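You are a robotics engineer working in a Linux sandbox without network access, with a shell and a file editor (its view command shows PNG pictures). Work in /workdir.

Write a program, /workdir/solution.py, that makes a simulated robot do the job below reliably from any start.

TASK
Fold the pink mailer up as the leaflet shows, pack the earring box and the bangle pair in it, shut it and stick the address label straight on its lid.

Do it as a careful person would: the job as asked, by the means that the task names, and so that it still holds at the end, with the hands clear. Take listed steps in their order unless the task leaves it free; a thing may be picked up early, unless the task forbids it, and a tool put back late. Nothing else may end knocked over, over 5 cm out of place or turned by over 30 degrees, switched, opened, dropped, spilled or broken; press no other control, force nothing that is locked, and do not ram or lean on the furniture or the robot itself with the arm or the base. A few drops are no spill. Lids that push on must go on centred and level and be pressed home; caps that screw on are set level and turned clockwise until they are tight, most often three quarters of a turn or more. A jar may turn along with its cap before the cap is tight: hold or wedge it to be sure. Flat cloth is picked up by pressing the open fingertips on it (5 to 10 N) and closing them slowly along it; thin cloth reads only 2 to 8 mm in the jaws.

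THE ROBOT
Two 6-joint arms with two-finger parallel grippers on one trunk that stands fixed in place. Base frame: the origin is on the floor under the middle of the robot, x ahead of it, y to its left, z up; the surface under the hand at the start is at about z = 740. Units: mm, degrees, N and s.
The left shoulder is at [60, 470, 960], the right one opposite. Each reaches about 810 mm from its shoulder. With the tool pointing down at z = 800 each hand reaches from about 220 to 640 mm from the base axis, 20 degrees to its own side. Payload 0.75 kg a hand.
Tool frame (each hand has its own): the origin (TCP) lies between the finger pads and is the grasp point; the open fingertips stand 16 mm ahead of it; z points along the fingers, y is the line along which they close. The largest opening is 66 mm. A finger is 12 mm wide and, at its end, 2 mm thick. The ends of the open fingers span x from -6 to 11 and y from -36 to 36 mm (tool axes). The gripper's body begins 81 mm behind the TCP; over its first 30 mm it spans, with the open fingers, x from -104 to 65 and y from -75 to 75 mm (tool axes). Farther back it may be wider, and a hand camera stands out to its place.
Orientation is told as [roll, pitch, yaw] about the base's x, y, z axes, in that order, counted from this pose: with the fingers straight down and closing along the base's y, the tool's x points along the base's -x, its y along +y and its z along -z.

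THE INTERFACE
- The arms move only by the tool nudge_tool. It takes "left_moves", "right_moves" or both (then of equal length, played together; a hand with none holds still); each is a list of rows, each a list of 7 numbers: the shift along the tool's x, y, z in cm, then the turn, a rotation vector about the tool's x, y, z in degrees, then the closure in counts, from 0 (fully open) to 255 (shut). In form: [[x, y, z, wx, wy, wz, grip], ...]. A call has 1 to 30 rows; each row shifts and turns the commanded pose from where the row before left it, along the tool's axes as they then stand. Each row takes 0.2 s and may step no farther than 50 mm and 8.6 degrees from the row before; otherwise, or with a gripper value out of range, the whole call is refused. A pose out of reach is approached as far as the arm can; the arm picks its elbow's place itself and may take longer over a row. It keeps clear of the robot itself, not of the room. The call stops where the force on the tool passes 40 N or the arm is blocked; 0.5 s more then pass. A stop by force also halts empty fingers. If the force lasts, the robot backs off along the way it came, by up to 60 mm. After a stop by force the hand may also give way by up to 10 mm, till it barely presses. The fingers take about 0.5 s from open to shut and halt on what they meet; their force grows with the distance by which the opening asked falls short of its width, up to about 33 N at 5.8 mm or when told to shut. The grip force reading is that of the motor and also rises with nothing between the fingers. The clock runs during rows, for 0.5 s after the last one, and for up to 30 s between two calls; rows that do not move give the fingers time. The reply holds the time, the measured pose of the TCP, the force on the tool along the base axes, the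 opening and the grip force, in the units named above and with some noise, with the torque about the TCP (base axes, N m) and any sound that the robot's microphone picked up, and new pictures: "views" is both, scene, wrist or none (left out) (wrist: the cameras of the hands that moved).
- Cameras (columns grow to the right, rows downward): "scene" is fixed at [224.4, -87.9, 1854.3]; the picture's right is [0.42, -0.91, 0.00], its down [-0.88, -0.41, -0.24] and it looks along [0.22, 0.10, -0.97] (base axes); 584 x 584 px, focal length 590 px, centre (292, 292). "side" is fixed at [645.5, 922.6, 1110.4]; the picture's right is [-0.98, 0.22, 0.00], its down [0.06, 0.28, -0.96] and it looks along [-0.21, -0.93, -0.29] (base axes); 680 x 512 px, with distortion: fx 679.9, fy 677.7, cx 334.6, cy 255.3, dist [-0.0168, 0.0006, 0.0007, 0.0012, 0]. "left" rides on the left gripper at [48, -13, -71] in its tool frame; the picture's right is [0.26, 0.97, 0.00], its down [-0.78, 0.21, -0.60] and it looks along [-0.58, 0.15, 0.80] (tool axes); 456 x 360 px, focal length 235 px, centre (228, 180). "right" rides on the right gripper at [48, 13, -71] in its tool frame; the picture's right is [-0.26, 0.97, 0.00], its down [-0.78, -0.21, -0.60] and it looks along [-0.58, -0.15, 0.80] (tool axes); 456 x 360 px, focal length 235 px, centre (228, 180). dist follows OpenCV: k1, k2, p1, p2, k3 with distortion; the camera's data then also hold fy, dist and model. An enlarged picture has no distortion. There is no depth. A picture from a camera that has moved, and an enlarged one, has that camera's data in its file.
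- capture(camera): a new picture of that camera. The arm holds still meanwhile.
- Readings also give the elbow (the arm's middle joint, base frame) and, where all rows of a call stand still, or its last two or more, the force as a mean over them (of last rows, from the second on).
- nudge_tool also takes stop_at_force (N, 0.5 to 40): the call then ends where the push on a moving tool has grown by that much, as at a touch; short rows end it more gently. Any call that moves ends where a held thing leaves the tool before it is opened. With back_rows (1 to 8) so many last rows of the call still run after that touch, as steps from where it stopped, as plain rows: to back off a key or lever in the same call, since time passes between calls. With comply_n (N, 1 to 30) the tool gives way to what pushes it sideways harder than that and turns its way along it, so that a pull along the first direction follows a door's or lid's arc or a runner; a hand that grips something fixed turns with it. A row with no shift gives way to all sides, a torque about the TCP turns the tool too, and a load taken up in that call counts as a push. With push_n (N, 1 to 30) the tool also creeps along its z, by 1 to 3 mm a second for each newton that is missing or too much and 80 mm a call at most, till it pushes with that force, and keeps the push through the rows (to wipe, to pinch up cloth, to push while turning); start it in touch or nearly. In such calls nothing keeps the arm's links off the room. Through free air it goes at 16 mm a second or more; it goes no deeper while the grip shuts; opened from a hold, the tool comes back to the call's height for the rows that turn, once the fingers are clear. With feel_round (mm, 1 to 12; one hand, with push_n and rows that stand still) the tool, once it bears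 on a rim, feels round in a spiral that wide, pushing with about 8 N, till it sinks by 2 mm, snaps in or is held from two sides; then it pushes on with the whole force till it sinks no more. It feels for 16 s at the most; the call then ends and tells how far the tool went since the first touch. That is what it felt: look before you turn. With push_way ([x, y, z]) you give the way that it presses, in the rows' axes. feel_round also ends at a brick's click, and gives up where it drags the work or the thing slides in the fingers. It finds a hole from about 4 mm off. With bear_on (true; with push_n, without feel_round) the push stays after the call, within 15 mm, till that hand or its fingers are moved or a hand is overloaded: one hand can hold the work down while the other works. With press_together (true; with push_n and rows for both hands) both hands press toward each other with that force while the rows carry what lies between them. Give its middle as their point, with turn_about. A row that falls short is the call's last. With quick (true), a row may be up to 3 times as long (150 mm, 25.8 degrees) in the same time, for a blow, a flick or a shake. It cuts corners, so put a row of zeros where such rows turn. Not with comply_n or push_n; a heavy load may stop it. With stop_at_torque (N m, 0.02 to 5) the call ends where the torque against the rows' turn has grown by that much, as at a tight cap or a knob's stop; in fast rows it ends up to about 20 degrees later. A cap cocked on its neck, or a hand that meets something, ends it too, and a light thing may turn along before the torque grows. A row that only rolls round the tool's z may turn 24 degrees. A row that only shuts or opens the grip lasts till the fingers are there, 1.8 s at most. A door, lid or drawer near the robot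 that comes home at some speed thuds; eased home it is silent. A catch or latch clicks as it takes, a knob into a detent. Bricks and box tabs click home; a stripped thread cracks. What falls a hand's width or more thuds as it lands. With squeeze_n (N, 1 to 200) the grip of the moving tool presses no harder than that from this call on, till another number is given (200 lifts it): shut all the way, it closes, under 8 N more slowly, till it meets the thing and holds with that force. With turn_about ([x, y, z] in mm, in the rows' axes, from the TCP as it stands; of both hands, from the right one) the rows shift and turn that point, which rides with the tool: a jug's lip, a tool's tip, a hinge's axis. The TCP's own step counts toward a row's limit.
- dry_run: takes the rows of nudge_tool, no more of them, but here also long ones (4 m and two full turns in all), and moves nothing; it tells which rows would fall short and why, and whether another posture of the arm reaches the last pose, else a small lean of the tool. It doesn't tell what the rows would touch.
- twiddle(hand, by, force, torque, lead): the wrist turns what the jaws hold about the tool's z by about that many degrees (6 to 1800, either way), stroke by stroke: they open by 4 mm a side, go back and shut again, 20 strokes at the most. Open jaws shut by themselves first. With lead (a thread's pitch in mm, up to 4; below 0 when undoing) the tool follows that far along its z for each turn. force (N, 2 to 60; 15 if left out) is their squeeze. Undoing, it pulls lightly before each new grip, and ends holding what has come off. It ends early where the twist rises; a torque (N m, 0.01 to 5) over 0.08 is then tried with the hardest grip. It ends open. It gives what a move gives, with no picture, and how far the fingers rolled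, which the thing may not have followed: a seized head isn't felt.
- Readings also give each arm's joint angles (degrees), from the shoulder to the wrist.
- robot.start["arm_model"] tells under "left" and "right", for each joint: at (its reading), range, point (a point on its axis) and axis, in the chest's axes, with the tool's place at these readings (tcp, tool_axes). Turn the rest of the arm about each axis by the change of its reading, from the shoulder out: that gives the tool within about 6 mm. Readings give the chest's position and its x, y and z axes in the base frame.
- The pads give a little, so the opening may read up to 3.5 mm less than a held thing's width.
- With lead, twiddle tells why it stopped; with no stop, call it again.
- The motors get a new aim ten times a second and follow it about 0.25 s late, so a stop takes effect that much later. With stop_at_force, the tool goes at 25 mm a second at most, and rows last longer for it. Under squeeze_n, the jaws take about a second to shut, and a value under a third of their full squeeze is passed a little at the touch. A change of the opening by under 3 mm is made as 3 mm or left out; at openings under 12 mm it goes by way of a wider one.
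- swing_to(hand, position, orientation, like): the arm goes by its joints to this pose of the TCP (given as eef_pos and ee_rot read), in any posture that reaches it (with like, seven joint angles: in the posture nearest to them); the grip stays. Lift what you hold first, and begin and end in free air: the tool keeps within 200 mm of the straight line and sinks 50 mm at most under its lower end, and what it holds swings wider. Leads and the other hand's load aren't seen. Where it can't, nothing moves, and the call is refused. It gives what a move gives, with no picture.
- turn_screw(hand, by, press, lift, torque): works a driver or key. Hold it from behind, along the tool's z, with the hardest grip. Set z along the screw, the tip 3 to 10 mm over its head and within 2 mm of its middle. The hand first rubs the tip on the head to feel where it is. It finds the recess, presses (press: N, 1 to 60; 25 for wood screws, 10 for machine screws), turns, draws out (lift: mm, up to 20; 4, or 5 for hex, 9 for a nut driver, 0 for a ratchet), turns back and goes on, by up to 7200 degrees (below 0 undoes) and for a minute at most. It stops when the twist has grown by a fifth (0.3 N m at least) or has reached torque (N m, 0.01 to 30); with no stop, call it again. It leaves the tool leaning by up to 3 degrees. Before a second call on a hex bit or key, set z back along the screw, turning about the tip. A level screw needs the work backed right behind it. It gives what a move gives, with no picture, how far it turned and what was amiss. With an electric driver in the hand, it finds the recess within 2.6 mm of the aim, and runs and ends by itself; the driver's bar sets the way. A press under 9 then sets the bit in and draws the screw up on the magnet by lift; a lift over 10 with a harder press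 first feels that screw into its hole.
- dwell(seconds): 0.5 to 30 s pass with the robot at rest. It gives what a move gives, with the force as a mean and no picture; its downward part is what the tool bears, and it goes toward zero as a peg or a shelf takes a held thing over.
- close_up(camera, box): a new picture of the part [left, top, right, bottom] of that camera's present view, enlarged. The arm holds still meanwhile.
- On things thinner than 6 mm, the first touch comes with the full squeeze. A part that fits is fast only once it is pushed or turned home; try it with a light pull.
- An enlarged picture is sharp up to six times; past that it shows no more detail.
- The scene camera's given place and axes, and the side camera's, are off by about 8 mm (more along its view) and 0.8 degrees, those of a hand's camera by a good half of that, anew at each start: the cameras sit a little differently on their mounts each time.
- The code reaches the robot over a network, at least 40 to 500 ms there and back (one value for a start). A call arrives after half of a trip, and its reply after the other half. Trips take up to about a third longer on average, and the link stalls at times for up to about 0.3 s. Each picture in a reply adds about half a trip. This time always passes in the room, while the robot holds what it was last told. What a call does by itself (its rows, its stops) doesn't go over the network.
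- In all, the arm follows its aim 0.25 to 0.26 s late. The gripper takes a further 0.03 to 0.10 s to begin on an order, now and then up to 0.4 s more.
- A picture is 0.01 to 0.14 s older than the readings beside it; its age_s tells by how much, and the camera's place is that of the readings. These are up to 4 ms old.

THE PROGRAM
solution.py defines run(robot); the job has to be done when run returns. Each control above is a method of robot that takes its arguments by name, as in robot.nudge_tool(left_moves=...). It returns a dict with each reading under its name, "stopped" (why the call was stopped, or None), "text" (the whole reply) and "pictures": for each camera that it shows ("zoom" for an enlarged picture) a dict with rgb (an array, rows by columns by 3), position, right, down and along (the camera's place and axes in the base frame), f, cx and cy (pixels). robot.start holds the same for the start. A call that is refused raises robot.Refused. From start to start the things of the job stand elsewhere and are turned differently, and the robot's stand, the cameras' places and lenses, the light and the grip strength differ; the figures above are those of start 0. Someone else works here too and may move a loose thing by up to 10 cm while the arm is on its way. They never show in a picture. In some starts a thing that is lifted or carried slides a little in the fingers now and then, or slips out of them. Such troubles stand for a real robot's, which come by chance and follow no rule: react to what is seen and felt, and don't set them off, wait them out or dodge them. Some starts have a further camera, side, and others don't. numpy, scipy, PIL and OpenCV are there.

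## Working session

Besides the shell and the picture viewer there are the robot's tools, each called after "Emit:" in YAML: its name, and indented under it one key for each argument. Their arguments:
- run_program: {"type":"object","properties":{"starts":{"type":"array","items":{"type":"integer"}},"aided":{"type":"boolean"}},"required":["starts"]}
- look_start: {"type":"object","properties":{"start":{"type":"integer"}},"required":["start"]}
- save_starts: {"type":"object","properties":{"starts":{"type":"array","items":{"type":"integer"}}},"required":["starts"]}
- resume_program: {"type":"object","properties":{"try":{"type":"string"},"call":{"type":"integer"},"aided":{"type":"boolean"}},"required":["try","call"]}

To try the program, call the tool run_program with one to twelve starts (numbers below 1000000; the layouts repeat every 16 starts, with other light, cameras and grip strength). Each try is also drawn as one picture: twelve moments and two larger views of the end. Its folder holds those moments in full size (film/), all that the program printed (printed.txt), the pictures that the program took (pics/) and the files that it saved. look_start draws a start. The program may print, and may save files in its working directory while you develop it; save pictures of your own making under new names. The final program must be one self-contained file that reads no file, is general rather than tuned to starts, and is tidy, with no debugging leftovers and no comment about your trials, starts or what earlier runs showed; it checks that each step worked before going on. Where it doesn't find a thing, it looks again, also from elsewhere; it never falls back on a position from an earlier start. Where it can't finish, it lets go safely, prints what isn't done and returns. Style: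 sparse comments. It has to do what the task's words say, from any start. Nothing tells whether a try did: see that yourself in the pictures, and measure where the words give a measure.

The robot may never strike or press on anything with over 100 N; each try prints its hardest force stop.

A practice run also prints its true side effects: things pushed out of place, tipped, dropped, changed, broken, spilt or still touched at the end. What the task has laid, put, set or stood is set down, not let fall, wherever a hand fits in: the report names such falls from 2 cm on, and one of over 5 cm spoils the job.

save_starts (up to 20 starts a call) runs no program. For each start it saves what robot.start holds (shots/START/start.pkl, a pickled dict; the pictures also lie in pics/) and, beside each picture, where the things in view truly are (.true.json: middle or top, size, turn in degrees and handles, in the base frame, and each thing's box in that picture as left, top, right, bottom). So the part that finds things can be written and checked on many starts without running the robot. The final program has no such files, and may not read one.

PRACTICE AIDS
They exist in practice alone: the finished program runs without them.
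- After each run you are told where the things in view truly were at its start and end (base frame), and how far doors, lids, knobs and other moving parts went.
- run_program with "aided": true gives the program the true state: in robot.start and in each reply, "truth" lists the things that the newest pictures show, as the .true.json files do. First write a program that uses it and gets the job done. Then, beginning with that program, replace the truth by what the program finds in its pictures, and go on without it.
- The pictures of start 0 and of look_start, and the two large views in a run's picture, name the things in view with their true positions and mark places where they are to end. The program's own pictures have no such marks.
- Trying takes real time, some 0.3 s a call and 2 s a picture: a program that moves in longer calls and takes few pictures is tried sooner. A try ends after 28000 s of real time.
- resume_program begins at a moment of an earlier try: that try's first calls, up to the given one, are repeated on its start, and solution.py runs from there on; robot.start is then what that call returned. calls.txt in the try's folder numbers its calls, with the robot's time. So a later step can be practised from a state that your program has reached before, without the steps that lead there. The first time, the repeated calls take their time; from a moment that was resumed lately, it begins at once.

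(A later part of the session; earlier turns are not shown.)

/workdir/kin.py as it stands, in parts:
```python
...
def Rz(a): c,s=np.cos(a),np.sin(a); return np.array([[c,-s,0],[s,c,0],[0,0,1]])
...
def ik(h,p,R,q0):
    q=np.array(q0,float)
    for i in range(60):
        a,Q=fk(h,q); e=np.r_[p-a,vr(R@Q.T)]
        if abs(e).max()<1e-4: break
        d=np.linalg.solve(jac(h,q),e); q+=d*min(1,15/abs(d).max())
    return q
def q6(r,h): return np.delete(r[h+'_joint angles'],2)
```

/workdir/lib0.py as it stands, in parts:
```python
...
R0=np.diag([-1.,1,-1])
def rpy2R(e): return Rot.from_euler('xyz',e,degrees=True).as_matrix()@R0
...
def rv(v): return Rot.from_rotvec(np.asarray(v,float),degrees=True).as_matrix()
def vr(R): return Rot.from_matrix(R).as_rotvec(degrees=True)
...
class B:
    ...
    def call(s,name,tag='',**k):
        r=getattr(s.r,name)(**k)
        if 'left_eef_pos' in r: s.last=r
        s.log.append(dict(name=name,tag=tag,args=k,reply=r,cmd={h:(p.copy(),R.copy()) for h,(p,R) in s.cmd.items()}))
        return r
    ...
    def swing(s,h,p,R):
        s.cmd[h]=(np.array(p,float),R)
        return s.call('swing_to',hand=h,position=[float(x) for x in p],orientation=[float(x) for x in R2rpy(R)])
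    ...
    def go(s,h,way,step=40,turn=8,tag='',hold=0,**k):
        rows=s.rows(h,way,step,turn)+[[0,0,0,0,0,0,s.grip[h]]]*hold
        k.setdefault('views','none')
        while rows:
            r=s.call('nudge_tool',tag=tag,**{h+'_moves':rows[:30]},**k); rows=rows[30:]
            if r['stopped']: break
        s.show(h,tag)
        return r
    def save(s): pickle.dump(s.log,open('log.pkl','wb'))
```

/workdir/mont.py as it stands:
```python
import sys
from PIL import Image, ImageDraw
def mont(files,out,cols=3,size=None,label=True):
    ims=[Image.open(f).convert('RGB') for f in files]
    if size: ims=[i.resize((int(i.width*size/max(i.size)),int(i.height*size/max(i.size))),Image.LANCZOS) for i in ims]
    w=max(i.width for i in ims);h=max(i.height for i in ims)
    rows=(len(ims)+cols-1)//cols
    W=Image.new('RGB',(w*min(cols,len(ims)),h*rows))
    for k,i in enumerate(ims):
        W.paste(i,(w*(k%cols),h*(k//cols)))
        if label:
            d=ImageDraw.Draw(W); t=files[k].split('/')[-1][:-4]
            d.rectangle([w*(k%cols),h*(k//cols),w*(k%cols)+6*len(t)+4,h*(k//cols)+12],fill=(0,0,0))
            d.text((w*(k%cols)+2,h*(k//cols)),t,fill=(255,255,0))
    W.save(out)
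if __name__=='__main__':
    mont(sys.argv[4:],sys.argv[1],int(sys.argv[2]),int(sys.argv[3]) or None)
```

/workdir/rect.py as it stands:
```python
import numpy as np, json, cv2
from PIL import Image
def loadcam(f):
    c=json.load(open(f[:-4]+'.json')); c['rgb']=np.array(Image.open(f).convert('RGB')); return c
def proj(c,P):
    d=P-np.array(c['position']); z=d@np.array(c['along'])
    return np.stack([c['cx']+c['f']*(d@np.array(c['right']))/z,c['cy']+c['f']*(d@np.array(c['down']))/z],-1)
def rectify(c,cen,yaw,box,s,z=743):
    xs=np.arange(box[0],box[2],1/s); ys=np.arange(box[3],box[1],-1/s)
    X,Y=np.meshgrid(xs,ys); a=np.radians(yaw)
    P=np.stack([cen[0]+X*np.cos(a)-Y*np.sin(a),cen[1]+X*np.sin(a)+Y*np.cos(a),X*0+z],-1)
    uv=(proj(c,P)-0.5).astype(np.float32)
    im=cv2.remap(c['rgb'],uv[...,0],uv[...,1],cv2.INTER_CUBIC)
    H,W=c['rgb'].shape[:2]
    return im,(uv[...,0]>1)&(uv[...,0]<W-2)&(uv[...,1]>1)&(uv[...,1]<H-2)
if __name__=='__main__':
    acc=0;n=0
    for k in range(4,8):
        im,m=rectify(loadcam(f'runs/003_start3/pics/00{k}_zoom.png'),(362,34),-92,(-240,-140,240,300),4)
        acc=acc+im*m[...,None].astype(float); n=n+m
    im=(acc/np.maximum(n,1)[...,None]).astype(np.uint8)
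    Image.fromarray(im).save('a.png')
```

View /workdir/a.png

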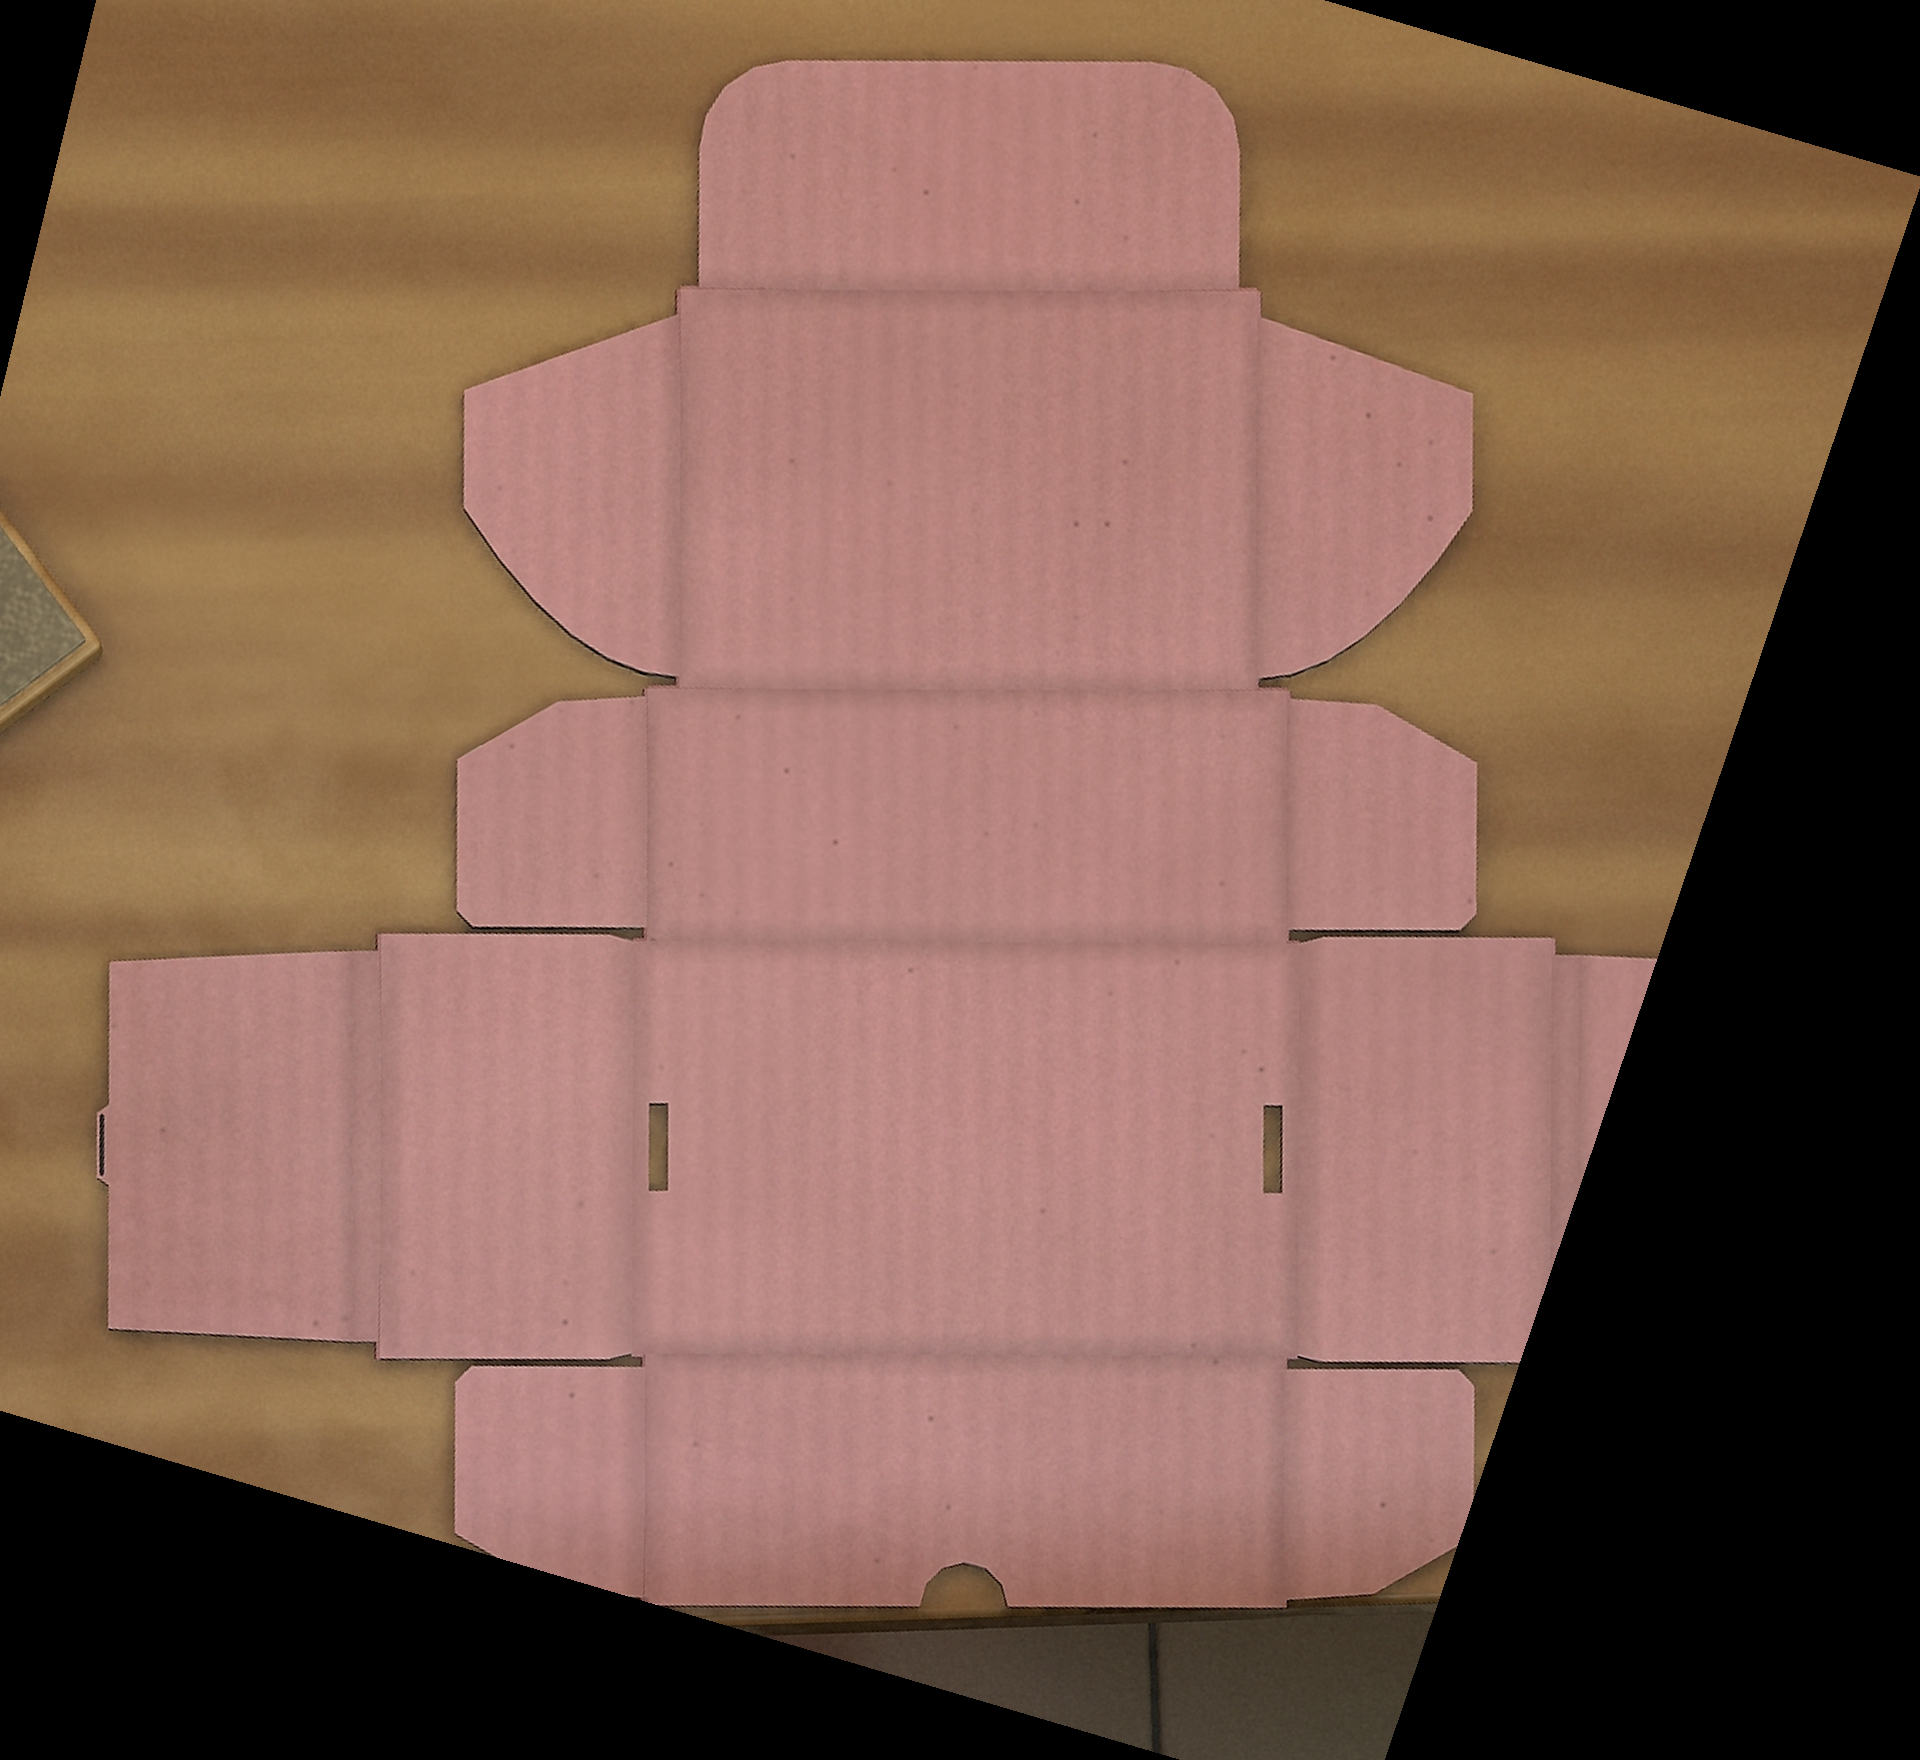

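```bash
cd /workdir; cat > vis0.py <<'E'
import numpy as np, cv2
from kin import *
from rect import loadcam, proj
from PIL import Image
EAR=[(80,54.5),(122.8,54.5),(126.9,58.6),(126.9,96.4),(102,110.7),(80,112.2)]
HALF=[(0,-103.5),(7.6,-106.6),(10.7,-114.2),(80,-114.2)]+[(x,-y) for x,y in EAR[::-1]]+[(80,-51.5),(83.3,-51.5),(89,-52.8),(146.2,-52.8),(146.2,-48.7),(153.2,-48.7),(213.2,-45.8),(213.2,-10.2),(216,-8.5),(216,8.5),(213.2,10.2),(213.2,45.8),(153.2,48.7),(146.2,48.7),(146.2,52.8),(89,52.8),(83.3,51.5),(80,51.5)]+EAR+[(80,114.6),(72.4,114.6),(72.4,116.8),(80.8,117.6),(89.5,121.3),(98.7,127),(107.9,135.5),(116.6,145.7),(125.6,158.8),(125.6,188.3),(72.4,207.2),(72.4,214.3),(67.2,214.3),(67.2,248.5),(65.5,257),(61.2,264),(54.3,268.5),(44.6,270.7)]
OUT=np.array(HALF+[(-x,y) for x,y in HALF[:0:-1]])
SLOTS=[np.array([(74.2,-10.8),(74.2,10.8),(78.8,10.8),(78.8,-10.8)]),np.array([(-78.8,-10.8),(-78.8,10.8),(-74.2,10.8),(-74.2,-10.8)])]
def samples(step=4):
    P=[];T=[]
    for poly in [OUT]+SLOTS:
        for a,b in zip(poly,np.roll(poly,-1,0)):
            L=np.linalg.norm(b-a)
            if L<4.5: continue
            n=max(1,int(L/step))
            for t in (np.arange(n)+.5)/n:
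                p=a+(b-a)*t
                if 80<abs(p[0])<127 and 51<abs(p[1])<55: continue
                P.append([*p,0]);T.append([*(b-a)/L,0])
    return np.array(P),np.array(T)
def pink(rgb):
    f=cv2.GaussianBlur(rgb.astype(np.float32),(0,0),0.7)
    return (f[...,0]+f[...,2]-2*f[...,1])
def camR(c):
    u,s,v=np.linalg.svd(np.array([c['right'],c['down'],c['along']]).T); return u@v
def pj(c,C,t,P):
    d=(P-t)@C; return np.stack([c['cx']+c['f']*d[:,0]/d[:,2],c['cy']+c['f']*d[:,1]/d[:,2]],-1),d[:,2]
def samp(im,uv): return cv2.remap(im,(uv[...,0]-.5).astype(np.float32),(uv[...,1]-.5).astype(np.float32),cv2.INTER_LINEAR,borderMode=cv2.BORDER_CONSTANT,borderValue=np.nan)
def fitcam(c,M,m,C,t,ranges=(25,18,12,8,5,3,3),out=None):
    P,T=samples(); P=P@M.T+m; T=T@M.T
    im=pink(c['rgb']); lum=c['rgb'].astype(np.float32).mean(2)
    dark=cv2.dilate(cv2.morphologyEx((lum<60).astype(np.uint8),cv2.MORPH_OPEN,np.ones((5,5))),np.ones((5,5)))
    im[dark>0]=np.nan
    for rg in ranges:
        uv,z=pj(c,C,t,P); tg=pj(c,C,t,P+T*.1)[0]-uv; tg/=np.linalg.norm(tg,axis=1)[:,None]
        n=np.stack([-tg[:,1],tg[:,0]],1)
        s=np.arange(-rg-1.5,rg+1.6,.25)
        v=samp(im,uv[:,None]+n[:,None]*s[None,:,None])
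        g=np.nan_to_num(v[:,:-8]-v[:,8:]); s=s[4:-4]
        k=g.argmax(1); gm=g.max(1); ok=(gm>18)&(z>20)&(k>0)&(k<len(s)-1)
        w=np.clip(g-gm[:,None]*.6,0,None)*(abs(s[None]-s[k][:,None])<2); off=(w*s).sum(1)/np.maximum(w.sum(1),1e-9)
        tgt=(uv+n*off[:,None])[ok]
        def res(x): return ((pj(c,rv(x[3:])@C,t+x[:3],P[ok])[0]-tgt)*n[ok]).sum(1)
        from scipy.optimize import least_squares
        r=least_squares(res,np.zeros(6),loss='cauchy',f_scale=max(.4,rg/6))
        C=rv(r.x[3:])@C; t=t+r.x[:3]
    if out:
        I=cv2.resize(c['rgb'],None,fx=2,fy=2)
        for p in pj(c,C,t,P)[0]: cv2.circle(I,tuple(int(x) for x in np.clip(p*2,-1e4,1e4)),1,(0,0,255),-1)
        Image.fromarray(I).save(out)
    return C,t,ok.sum(),np.median(abs(r.fun))
E
cat > an2.py <<'E'
from vis0 import *
np.set_printoptions(precision=2,suppress=True,linewidth=200)
L=pickle.load(open('runs/003_start3/log.pkl','rb'))
M=Rz(np.radians(-92)); m=np.array([362,34,743.])
D=[]
for i,l in enumerate(L):
    r=l['reply']
    if l['tag'] not in('look',): continue
    h='left' if 'left_moves' in l['args'] else 'right'
    c=r['pictures'][h]; C0=camR(c); t0=np.array(c['position'])
    best=None
    for d in [(0,0,0),(3,0,0),(-3,0,0),(0,3,0),(0,-3,0)]:
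        f=fitcam(c,M,m,rv(d)@C0,t0)
        if best is None or f[2]/(f[3]+.3)>best[2]/(best[3]+.3): best=f
    C,t,n,e=fitcam(c,M,m,best[0],best[1],(3,2),out=f'/tmp/f{i}.png')
    p=np.array(r[h+'_eef_pos']); R=rpy2R(r[h+'_ee_rot'])
    ptrue=t+C@C0.T@(p-t0)
    print(i+1,h,n,round(e,2),'q',q6(r,h),'dcam',t-t0,'drot',vr(C@C0.T),'dtcp',ptrue-p,'mount',R.T@(t0-p),vr(R.T@C0))
    D.append((h,q6(r,h),p,R,C0,t0,C,t,ik(h,*l['cmd'][h],q6(r,h))))
pickle.dump(D,open('cal3.pkl','wb'))
E
python3 an2.py; python3 mont.py a.png 4 600 /tmp/f*.png
```

```text
36 right 202 0.12 q [60.2 42.  58.4 -0.1 80.8 60.3] dcam [ 2.58 -5.47 -4.87] drot [-2.2  -1.87  0.83] dtcp [ 5.09 -7.45 -2.67] mount [ 48.04  13.66 -70.76] [-25.66 -33.35 100.74]
37 right 194 0.13 q [60.2 45.3 61.   0.  74.4 60.3] dcam [ 2.37 -5.46 -4.37] drot [-2.19 -1.82  1.02] dtcp [ 4.85 -7.26 -2.25] mount [ 47.99  13.08 -70.79] [-25.72 -33.38 100.73]
38 right 197 0.15 q [58.9 41.2 71.6  0.  69.4 -1.1] dcam [ 7.33 -1.34 -2.18] drot [-1.62 -1.51  1.16] dtcp [ 8.61 -2.71 -2.17] mount [ 47.67  12.99 -71.12] [-25.7  -33.39 100.82]
39 right 180 0.13 q [52.4 46.4 50.2  0.  84.8 -7.3] dcam [ 6.61 -0.54 -1.85] drot [-1.86 -1.36  0.67] dtcp [ 7.95 -2.47 -2.06] mount [ 47.35  12.97 -70.74] [-25.66 -33.26 100.76]
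40 right 168 0.13 q [ 46.3  58.7  41.5  28.8  89.2 -16.4] dcam [ 4.61 -0.95 -5.65] drot [-1.89 -1.18  0.86] dtcp [ 5.28 -3.21 -7.28] mount [ 47.57  13.09 -70.61] [-25.64 -33.35 100.73]
41 right 179 0.14 q [48.8 38.3 82.5 29.4 41.8 30. ] dcam [-0.65 -3.31 -7.65] drot [-2.07 -1.06  1.55] dtcp [ 0.06 -4.55 -7.56] mount [ 48.33  13.04 -70.8 ] [-25.67 -33.35 100.79]
42 right 158 0.1 q [54.4 34.9 88.6  6.5 28.9 79.3] dcam [-2.67 -2.55 -8.59] drot [-2.42 -1.22  1.29] dtcp [-1.09 -4.23 -7.21] mount [ 48.38  12.73 -70.61] [-25.63 -33.33 100.79]
43 right 180 0.16 q [49.5 34.3 82.  40.4 40.5 23.6] dcam [-1.33 -2.02 -9.24] drot [-2.06 -1.14  1.47] dtcp [-0.91 -3.12 -9.52] mount [ 48.04  12.96 -70.46] [-25.63 -33.25 100.83]
44 right 207 0.11 q [59.8 42.8 56.7  0.2 82.  59.6] dcam [ 2.29 -5.4  -4.92] drot [-2.14 -1.86  0.84] dtcp [ 4.8  -7.31 -2.77] mount [ 47.79  13.3  -70.65] [-25.63 -33.4  100.78]
46 left 201 0.13 q [57.  32.9 74.5  0.1 73.9 56.6] dcam [3.46 0.81 0.01] drot [ 2.01 -1.56 -0.74] dtcp [5.58 2.66 1.84] mount [ 47.99 -12.77 -70.99] [-31.12 -23.96  72.39]
47 left 191 0.12 q [57.  36.5 77.2  0.1 66.9 56.7] dcam [3.12 1.05 0.64] drot [ 1.96 -1.45 -1.02] dtcp [5.16 2.59 2.36] mount [ 47.95 -12.95 -70.98] [-31.11 -23.97  72.42]
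48 left 198 0.15 q [57.1 36.5 77.6  0.1 66.7 -2.5] dcam [ 2.34 -0.51  2.93] drot [ 2.01 -0.99 -1.03] dtcp [2.98 1.39 2.37] mount [ 47.88 -12.67 -70.69] [-31.22 -23.98  72.34]
49 left 155 0.1 q [51.  42.2 57.9  0.2 81.5 -8.7] dcam [ 1.31 -1.58  2.34] drot [ 2.21 -0.97 -0.4 ] dtcp [2.32 0.99 1.67] mount [ 47.91 -12.56 -70.98] [-31.14 -23.98  72.44]
50 left 152 0.11 q [ 42.3  49.2  59.3  28.2  83.2 -23.8] dcam [ 1.22 -0.73  2.  ] drot [ 2.6  -0.3  -1.15] dtcp [ 0.56  2.39 -0.31] mount [ 47.87 -12.59 -70.99] [-31.09 -23.99  72.42]
51 left 179 0.12 q [44.7 32.1 93.6 34.3 39.4 20.8] dcam [-1.3   0.66 -0.64] drot [ 1.79 -0.26 -1.92] dtcp [-1.74  1.29 -1.14] mount [ 47.84 -12.77 -70.68] [-31.16 -24.03  72.37]
52 left 142 0.09 q [50.8 28.6 99.9 10.9 24.4 71.8] dcam [-1.44  0.98 -1.59] drot [ 1.87 -0.75 -1.7 ] dtcp [-0.4   1.63 -0.73] mount [ 47.98 -12.86 -70.63] [-31.2  -24.01  72.41]
53 left 188 0.12 q [44.3 27.2 94.5 46.1 39.4 13.2] dcam [-2.17  0.52 -1.74] drot [ 1.73 -0.28 -1.95] dtcp [-3.02  0.9  -2.55] mount [ 47.66 -12.59 -71.02] [-31.15 -24.01  72.36]
54 left 202 0.12 q [57.1 32.7 74.4  0.3 74.4 56.7] dcam [ 3.51  0.93 -0.02] drot [ 2.02 -1.57 -0.78] dtcp [5.64 2.77 1.81] mount [ 47.97 -12.69 -70.83] [-31.14 -23.96  72.37]
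```

View /workdir/a.png

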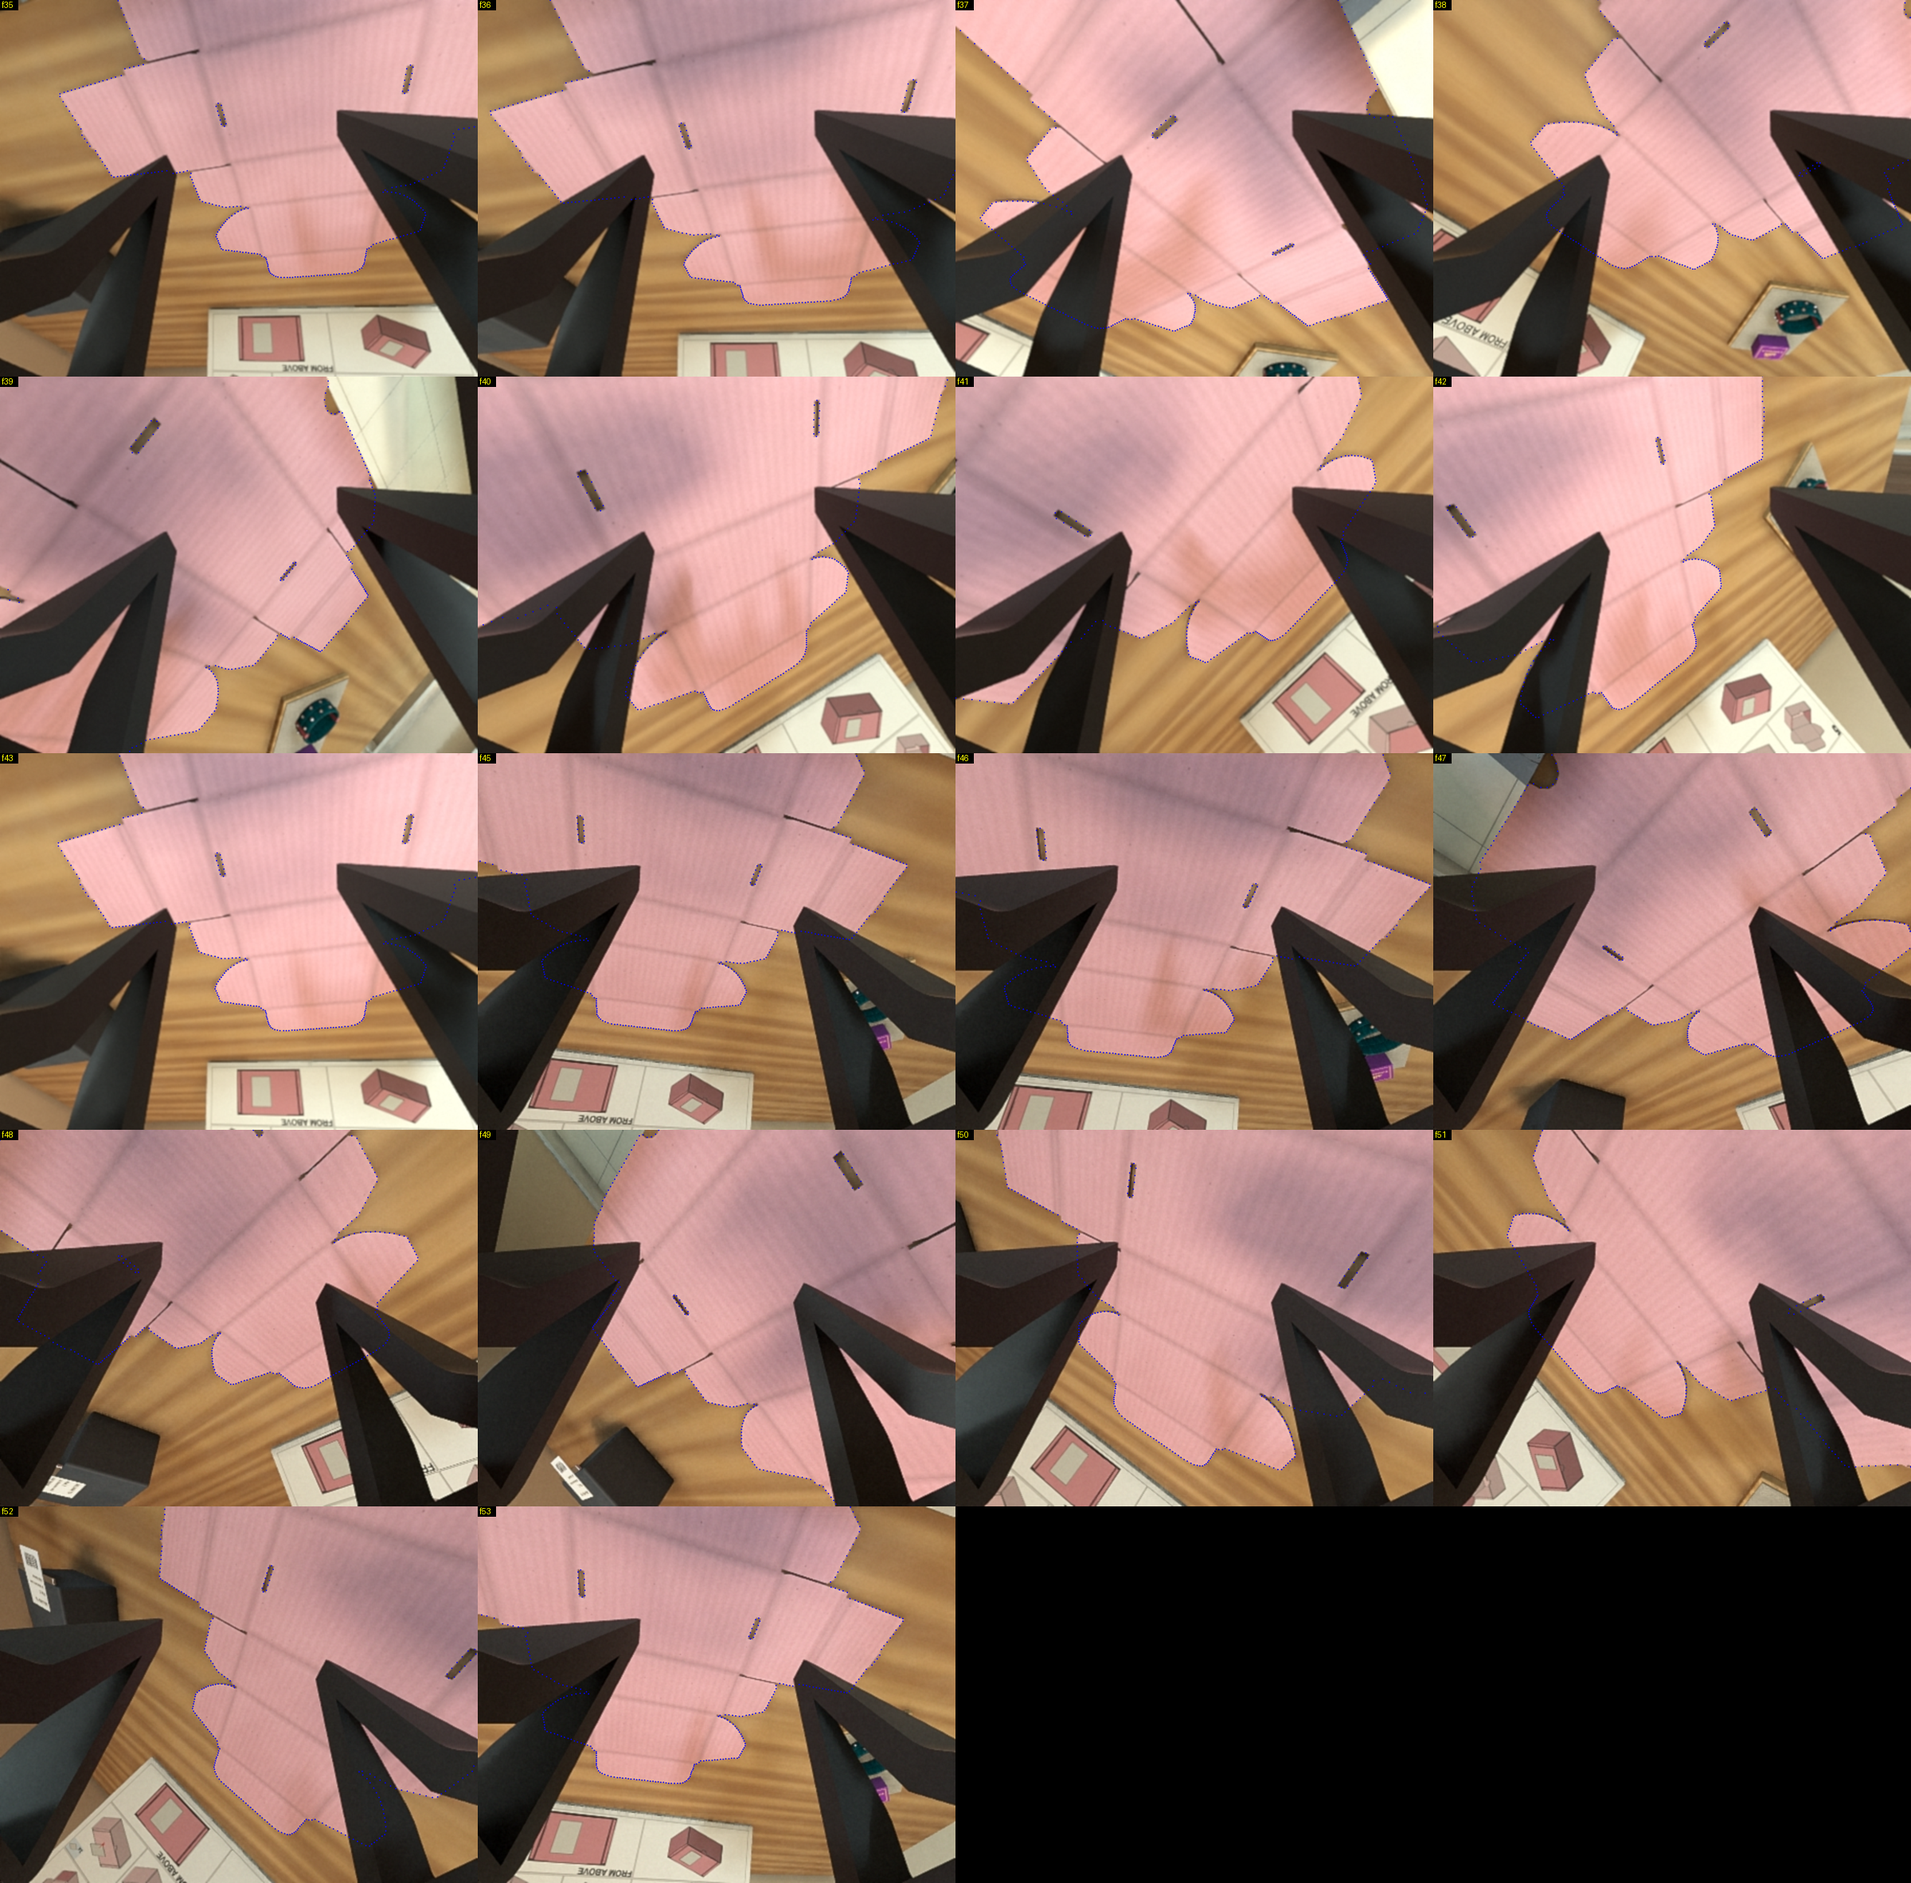

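```bash
cd /workdir; cat > e2.py <<'E'
def run(robot):
    b=B(robot); t0=time.time()
    m=[t for t in robot.start['truth'] if t['name']=='pink mailer'][0]; c=np.array(m['centre'])
    try:
        b.swing('left',[330,420,1000],R0); b.swing('right',[330,-420,1000],R0)
        for h,s in(('right',-1),('left',1)):
            for d,e in [([0,0,160],[0,0,0]),([0,0,110],[0,0,60]),([20,-30,110],[0,0,120]),([20,60,110],[0,0,-40]),([50,100,100],[40,0,-30]),([50,100,100],[50,0,30]),([50,60,100],[0,45,90]),([50,60,100],[0,-45,-90]),([80,0,100],[0,-30,0]),([150,30,130],[20,30,0]),([30,100,100],[-30,0,0]),([0,130,100],[0,-30,90]),([60,-60,150],[45,0,0]),([20,100,250],[10,0,60]),([0,0,160],[0,0,0])]:
                p=c+[max(d[0],300-c[0]),s*d[1],d[2]]; R=rpy2R([-s*e[0],e[1],-s*e[2]])
                print(b.call('dry_run',**{h+'_moves':[[float(x) for x in b.cmd[h][1].T@(p-b.cmd[h][0])/10]+[float(x) for x in vr(b.cmd[h][1].T@R)]+[0]]})['text'])
                b.go(h,[(p,R,0)],tag='look',views='wrist',hold=2,step=25,turn=6)
            b.go(h,[([330,s*420,1000],R0)])
        for h in('left','right'):
            for g in (0,64,128,192,230,255):
                b.go(h,[([330,(420 if h=='left' else -420),1000],R0,g)],tag='grip',hold=3,views='wrist')
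    finally:
        b.save(); print(time.time()-t0)
E
cat lib0.py e2.py > solution.py
```

```text
(no output)
```

Emit:
run_program:
  starts: [10,1]
  aided: true

```text
start 10: the program ran to its end; ended at 148 s after 78 calls; force stops 0; side effects: none; picture: runs/004_start10/film.png
truly, at the start (base frame, mm): pink mailer middle [293.0, 7.0, 741.0], turned -88.0 degrees; earring box middle [357.0, 300.0, 760.0], turned 118.0 degrees; pink mailer inside top [297.0, 7.0, 743.0], turned -88.0 degrees; bangle pair middle [454.0, 339.0, 761.0], turned 112.0 degrees; address label middle [402.0, -362.0, 815.0], turned -100.0 degrees; order board middle [408.0, 320.0, 745.0], turned 112.0 degrees; pink mailer left inner wall middle [286.0, 191.0, 741.0], turned to -0.0 degrees (shut 90.0, open 0.0); pink mailer left wall top middle [287.0, 157.0, 741.0], turned to -0.0 degrees (shut 90.0, open 0.0); pink mailer left back ear middle [371.0, 113.0, 741.0], turned to 0.0 degrees (shut 90.0, open 0.0); pink mailer right back ear middle [378.0, -92.0, 741.0], turned to 0.0 degrees (shut 90.0, open 0.0); pink mailer right outer wall middle [297.0, -108.0, 741.0], turned to -0.0 degrees (shut 90.0, open 0.0); pink mailer right wall top middle [299.0, -142.0, 741.0], turned to -0.0 degrees (shut 90.0, open 0.0); pink mailer left outer wall middle [289.0, 122.0, 741.0], turned to -0.0 degrees (shut 90.0, open 0.0); pink mailer right inner wall middle [300.0, -176.0, 741.0], turned to -0.0 degrees (shut 90.0, open 0.0); pink mailer left lid wing middle [454.0, 108.0, 741.0], turned to 0.0 degrees (shut 90.0, open 0.0); pink mailer back wall middle [376.0, 10.0, 741.0], turned to -0.0 degrees (shut 90.0, open 0.0)
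truly, at the end (base frame, mm): pink mailer middle [293.0, 7.0, 741.0], turned -88.0 degrees; earring box middle [357.0, 300.0, 760.0], turned 118.0 degrees; pink mailer inside top [297.0, 7.0, 743.0], turned -88.0 degrees; bangle pair middle [454.0, 339.0, 761.0], turned 112.0 degrees; address label middle [402.0, -362.0, 815.0], turned -100.0 degrees; order board middle [408.0, 320.0, 745.0], turned 112.0 degrees; label feeder middle [449.0, -370.0, 777.0], turned -100.0 degrees; pink mailer left inner wall middle [286.0, 191.0, 741.0], turned to -0.0 degrees (shut 90.0, open 0.0); pink mailer right inner wall middle [300.0, -176.0, 741.0], turned to -0.0 degrees (shut 90.0, open 0.0); pink mailer left wall top middle [287.0, 157.0, 741.0], turned to -0.0 degrees (shut 90.0, open 0.0); pink mailer right wall top middle [299.0, -142.0, 741.0], turned to -0.0 degrees (shut 90.0, open 0.0); pink mailer left outer wall middle [289.0, 122.0, 741.0], turned to -0.0 degrees (shut 90.0, open 0.0); pink mailer right front ear middle [215.0, -98.0, 741.0], turned to -0.0 degrees (shut 90.0, open 0.0); pink mailer right outer wall middle [297.0, -108.0, 741.0], turned to -0.0 degrees (shut 90.0, open 0.0); pink mailer left front ear middle [208.0, 107.0, 741.0], turned to -0.0 degrees (shut 90.0, open 0.0); pink mailer left back ear middle [371.0, 113.0, 741.0], turned to 0.0 degrees (shut 90.0, open 0.0)
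truly, parts that move: pink mailer left inner wall turns from 90 (shut) to 0 (open) degrees: -0 at the start, -0 to -0 on the way, -0 at the end; pink mailer left wall top turns from 90 (shut) to 0 (open) degrees: -0 at the start, -0 to -0 on the way, -0 at the end; pink mailer left back ear turns from 90 (shut) to 0 (open) degrees: 0 at the start, 0 to 0 on the way, 0 at the end; pink mailer right back ear turns from 90 (shut) to 0 (open) degrees: 0 at the start, 0 to 0 on the way, 0 at the end; pink mailer right outer wall turns from 90 (shut) to 0 (open) degrees: -0 at the start, -0 to -0 on the way, -0 at the end; pink mailer right wall top turns from 90 (shut) to 0 (open) degrees: -0 at the start, -0 to -0 on the way, -0 at the end; pink mailer left outer wall turns from 90 (shut) to 0 (open) degrees: -0 at the start, -0 to -0 on the way, -0 at the end; pink mailer right inner wall turns from 90 (shut) to 0 (open) degrees: -0 at the start, -0 to -0 on the way, -0 at the end
 err [-70.1  14.2 -56.7] rerr [-9.5  4.8 12.8] F [2.5, 0.5, 1.2] w 66.0 0.2  ["left joints allow a turn about the tool's z of: [180.0, -160.0]"]
 67 grip left t=132.0 p [259.3 434.3 943.6] err [-70.7  14.3 -56.4] rerr [-9.5  4.9 12.7] F [1.8, -0.3, -0.2] w 66.0 0.0  ["left joints allow a turn about the tool's z of: [180.0, -160.0]"]
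 68 grip left t=133.6 p [259.1 435.2 943.3] err [-70.9  15.2 -56.7] rerr [-9.2  4.9 12.6] F [0.7, -1.1, 0.2] w 49.0 0.1  ["left joints allow a turn about the tool's z of: [180.0, -160.0]"]
 69 grip left t=135.0 p [258.9 435.4 943.2] err [-71.1  15.4 -56.8] rerr [-9.2  5.  12.6] F [1.8, -1.6, 0.9] w 33.0 0.0  ["left joints allow a turn about the tool's z of: [180.0, -160.0]"]
 70 grip left t=136.6 p [258.7 435.4 943.1] err [-71.3  15.4 -56.9] rerr [-9.2  5.  12.6] F [0.0, -0.1, -0.1] w 16.0 0.0  ["left joints allow a turn about the tool's z of: [180.0, -160.0]"]
 71 grip left t=138.0 p [258.6 435.4 943.1] err [-71.4  15.4 -56.9] rerr [-9.2  5.  12.6] F [1.2, -0.7, 0.5] w 6.0 0.0  ["left joints allow a turn about the tool's z of: [180.0, -160.0]"]
 72 grip left t=139.4 p [258.5 435.3 943. ] err [-71.5  15.3 -57. ] rerr [-9.2  5.  12.6] F [1.7, 0.6, -0.4] w 0.0 22.9  ["left joints allow a turn about the tool's z of: [180.0, -160.0]"]
 73 grip right t=140.8 p [ 215.7 -438.8  912.3] err [-114.3  -18.8  -87.7] rerr [ 13.9   6.4 -18. ] F [0.3, -0.4, 0.9] w 66.0 0.2  ["right joints allow a turn about the tool's z of: [170.0, -180.0]"]
 74 grip right t=142.4 p [ 216.6 -439.   912.3] err [-113.4  -19.   -87.7] rerr [ 14.    6.1 -17.7] F [-0.1, -0.1, 0.5] w 49.0 0.0  ["right joints allow a turn about the tool's z of: [170.0, -180.0]"]
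 75 grip right t=144.0 p [ 216.5 -438.9  912.3] err [-113.5  -18.9  -87.7] rerr [ 14.1   6.1 -17.6] F [-0.3, 0.6, 0.0] w 33.0 0.1  ["right joints allow a turn about the tool's z of: [170.0, -180.0]"]
 76 grip right t=145.6 p [ 216.  -438.6  912.4] err [-114.   -18.6  -87.6] rerr [ 14.1   6.2 -17.6] F [1.3, -0.1, -0.5] w 16.0 0.1  ["right joints allow a turn about the tool's z of: [170.0, -180.0]"]
 77 grip right t=147.0 p [ 216.4 -438.7  912.3] err [-113.6  -18.7  -87.7] rerr [ 14.1   6.1 -17.8] F [-0.6, 0.5, 0.5] w 6.0 0.1  ["right joints allow a turn about the tool's z of: [170.0, -180.0]"]
 78 grip right t=148.4 p [ 216.4 -438.6  912.3] err [-113.6  -18.6  -87.7] rerr [ 14.1   6.1 -17.7] F [-0.2, 0.0, 0.7] w 0.0 22.5  ["right joints allow a turn about the tool's z of: [170.0, -180.0]"]
168.94249773025513

start 1: the program ran to its end; ended at 164 s after 78 calls; force stops 0; side effects: none; picture: runs/004_start1/film.png
truly, at the start (base frame, mm): pink mailer middle [290.0, 32.0, 741.0], turned -78.0 degrees; earring box middle [358.0, 451.0, 760.0], turned -30.0 degrees; pink mailer inside top [294.0, 33.0, 743.0], turned -78.0 degrees; bangle pair middle [297.0, 365.0, 761.0], turned -36.0 degrees; address label middle [396.0, -325.0, 815.0], turned -67.0 degrees; pink mailer right back ear middle [392.0, -51.0, 741.0], turned to 0.0 degrees (shut 90.0, open 0.0); pink mailer right outer wall middle [315.0, -81.0, 741.0], turned to -0.0 degrees (shut 90.0, open 0.0); pink mailer back wall middle [371.0, 50.0, 741.0], turned to -0.0 degrees (shut 90.0, open 0.0); pink mailer right wall top middle [322.0, -115.0, 741.0], turned to -0.0 degrees (shut 90.0, open 0.0); pink mailer right inner wall middle [330.0, -148.0, 741.0], turned to -0.0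 degrees (shut 90.0, open 0.0); pink mailer right lid wing middle [471.0, -26.0, 741.0], turned to 0.0 degrees (shut 90.0, open 0.0); pink mailer right front ear middle [232.0, -86.0, 741.0], turned to -0.0 degrees (shut 90.0, open 0.0); pink mailer lid middle [451.0, 67.0, 741.0], turned to -0.0 degrees (shut 90.0, open 0.0); pink mailer front wall middle [209.0, 14.0, 741.0], turned to 0.0 degrees (shut 90.0, open 0.0); pink mailer left back ear middle [348.0, 149.0, 741.0], turned to 0.0 degrees (shut 90.0, open 0.0); order board middle [326.0, 406.0, 745.0], turned -36.0 degrees
truly, at the end (base frame, mm): pink mailer middle [290.0, 32.0, 741.0], turned -78.0 degrees; earring box middle [358.0, 451.0, 760.0], turned -30.0 degrees; pink mailer inside top [294.0, 33.0, 743.0], turned -78.0 degrees; bangle pair middle [297.0, 365.0, 761.0], turned -36.0 degrees; address label middle [396.0, -325.0, 815.0], turned -67.0 degrees; order board middle [326.0, 406.0, 745.0], turned -36.0 degrees; label feeder middle [440.0, -306.0, 777.0], turned -67.0 degrees; pink mailer right inner wall middle [330.0, -148.0, 741.0], turned to -0.0 degrees (shut 90.0, open 0.0); pink mailer right front ear middle [232.0, -86.0, 741.0], turned to -0.0 degrees (shut 90.0, open 0.0); pink mailer right wall top middle [322.0, -115.0, 741.0], turned to -0.0 degrees (shut 90.0, open 0.0); pink mailer right outer wall middle [315.0, -81.0, 741.0], turned to -0.0 degrees (shut 90.0, open 0.0); pink mailer left inner wall middle [251.0, 211.0, 741.0], turned to -0.0 degrees (shut 90.0, open 0.0); pink mailer left wall top middle [258.0, 178.0, 741.0], turned to -0.0 degrees (shut 90.0, open 0.0); pink mailer left back ear middle [348.0, 149.0, 741.0], turned to 0.0 degrees (shut 90.0, open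 0.0); pink mailer left lid wing middle [430.0, 160.0, 741.0], turned to 0.0 degrees (shut 90.0, open 0.0); pink mailer left outer wall middle [265.0, 144.0, 741.0], turned to -0.0 degrees (shut 90.0, open 0.0)
truly, parts that move: pink mailer right back ear turns from 90 (shut) to 0 (open) degrees: 0 at the start, 0 to 0 on the way, 0 at the end; pink mailer right outer wall turns from 90 (shut) to 0 (open) degrees: -0 at the start, -0 to -0 on the way, -0 at the end; pink mailer back wall turns from 90 (shut) to 0 (open) degrees: -0 at the start, -0 to -0 on the way, -0 at the end; pink mailer right wall top turns from 90 (shut) to 0 (open) degrees: -0 at the start, -0 to -0 on the way, -0 at the end; pink mailer right inner wall turns from 90 (shut) to 0 (open) degrees: -0 at the start, -0 to -0 on the way, -0 at the end; pink mailer right lid wing turns from 90 (shut) to 0 (open) degrees: 0 at the start, 0 to 0 on the way, 0 at the end; pink mailer right front ear turns from 90 (shut) to 0 (open) degrees: -0 at the start, -0 to -0 on the way, -0 at the end; pink mailer lid turns from 90 (shut) to 0 (open) degrees: -0 at the start, -0 to -0 on the way, -0 at the end
eft t=143.0 p [328.7 419.8 991.6] err [-1.3 -0.2 -8.4] rerr [0.1 1.1 0.1] F [1.9, 0.0, 0.3] w 66.0 0.1  ["left joints allow a turn about the tool's z of: [180.0, -160.0]"]
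 67 grip left t=144.6 p [328.4 419.9 991.5] err [-1.6 -0.1 -8.5] rerr [ 0.1  1.2 -0. ] F [3.1, -1.2, 0.7] w 66.0 0.1  ["left joints allow a turn about the tool's z of: [180.0, -160.0]"]
 68 grip left t=146.4 p [328.1 419.4 992.2] err [-1.9 -0.6 -7.8] rerr [-0.1  1.1 -0.1] F [2.7, -1.0, -0.8] w 49.0 0.1  ["left joints allow a turn about the tool's z of: [180.0, -160.0]"]
 69 grip left t=148.2 p [327.8 419.8 992.2] err [-2.2 -0.2 -7.8] rerr [-0.1  1.1 -0.1] F [1.9, -1.7, 0.0] w 33.0 0.2  ["left joints allow a turn about the tool's z of: [180.0, -160.0]"]
 70 grip left t=150.1 p [327.5 420.2 992.2] err [-2.5  0.2 -7.8] rerr [ 0.   1.2 -0.1] F [0.7, -0.7, -0.3] w 16.0 0.0  ["left joints allow a turn about the tool's z of: [180.0, -160.0]"]
 71 grip left t=151.9 p [327.3 420.5 992.3] err [-2.7  0.5 -7.7] rerr [ 0.   1.2 -0.1] F [0.1, 0.5, -0.3] w 6.1 0.1  ["left joints allow a turn about the tool's z of: [180.0, -160.0]"]
 72 grip left t=153.7 p [327.8 420.5 992.2] err [-2.2  0.5 -7.8] rerr [-0.2  1.1 -0.2] F [2.0, -0.7, 0.0] w 0.0 18.6  ["left joints allow a turn about the tool's z of: [180.0, -160.0]"]
 73 grip right t=155.3 p [ 184.5 -349.   869. ] err [-145.5   71.  -131. ] rerr [ 21.6   8.3 -26.7] F [0.1, -0.4, 0.2] w 66.0 0.1  ["right joints allow a turn about the tool's z of: [30.0, 0.0]"]
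 74 grip right t=157.1 p [ 184.5 -349.   869. ] err [-145.5   71.  -131. ] rerr [ 21.6   8.2 -26.7] F [-1.2, -0.5, 0.9] w 49.0 0.1  ["right joints allow a turn about the tool's z of: [90.0, -200.0]"]
 75 grip right t=159.0 p [ 184.5 -349.   869. ] err [-145.5   71.  -131. ] rerr [ 21.6   8.3 -26.6] F [0.4, 0.5, -0.4] w 33.0 0.0  ["right joints allow a turn about the tool's z of: [90.0, -200.0]"]
 76 grip right t=160.8 p [ 184.5 -349.   869. ] err [-145.5   71.  -131. ] rerr [ 21.6   8.3 -26.6] F [-0.3, -0.1, -0.1] w 16.0 0.0  ["right joints allow a turn about the tool's z of: [90.0, -200.0]"]
 77 grip right t=162.4 p [ 184.5 -349.   869. ] err [-145.5   71.  -131. ] rerr [ 21.6   8.3 -26.6] F [-0.2, 0.3, 0.4] w 6.1 0.3  ["right joints allow a turn about the tool's z of: [90.0, -200.0]"]
 78 grip right t=164.2 p [ 183.9 -349.3  868.9] err [-146.1   70.7 -131.1] rerr [ 21.4   8.4 -26.5] F [0.1, 0.3, 0.2] w 0.0 19.1  ["right joints allow a turn about the tool's z of: [90.0, -200.0]"]
185.52443408966064
```

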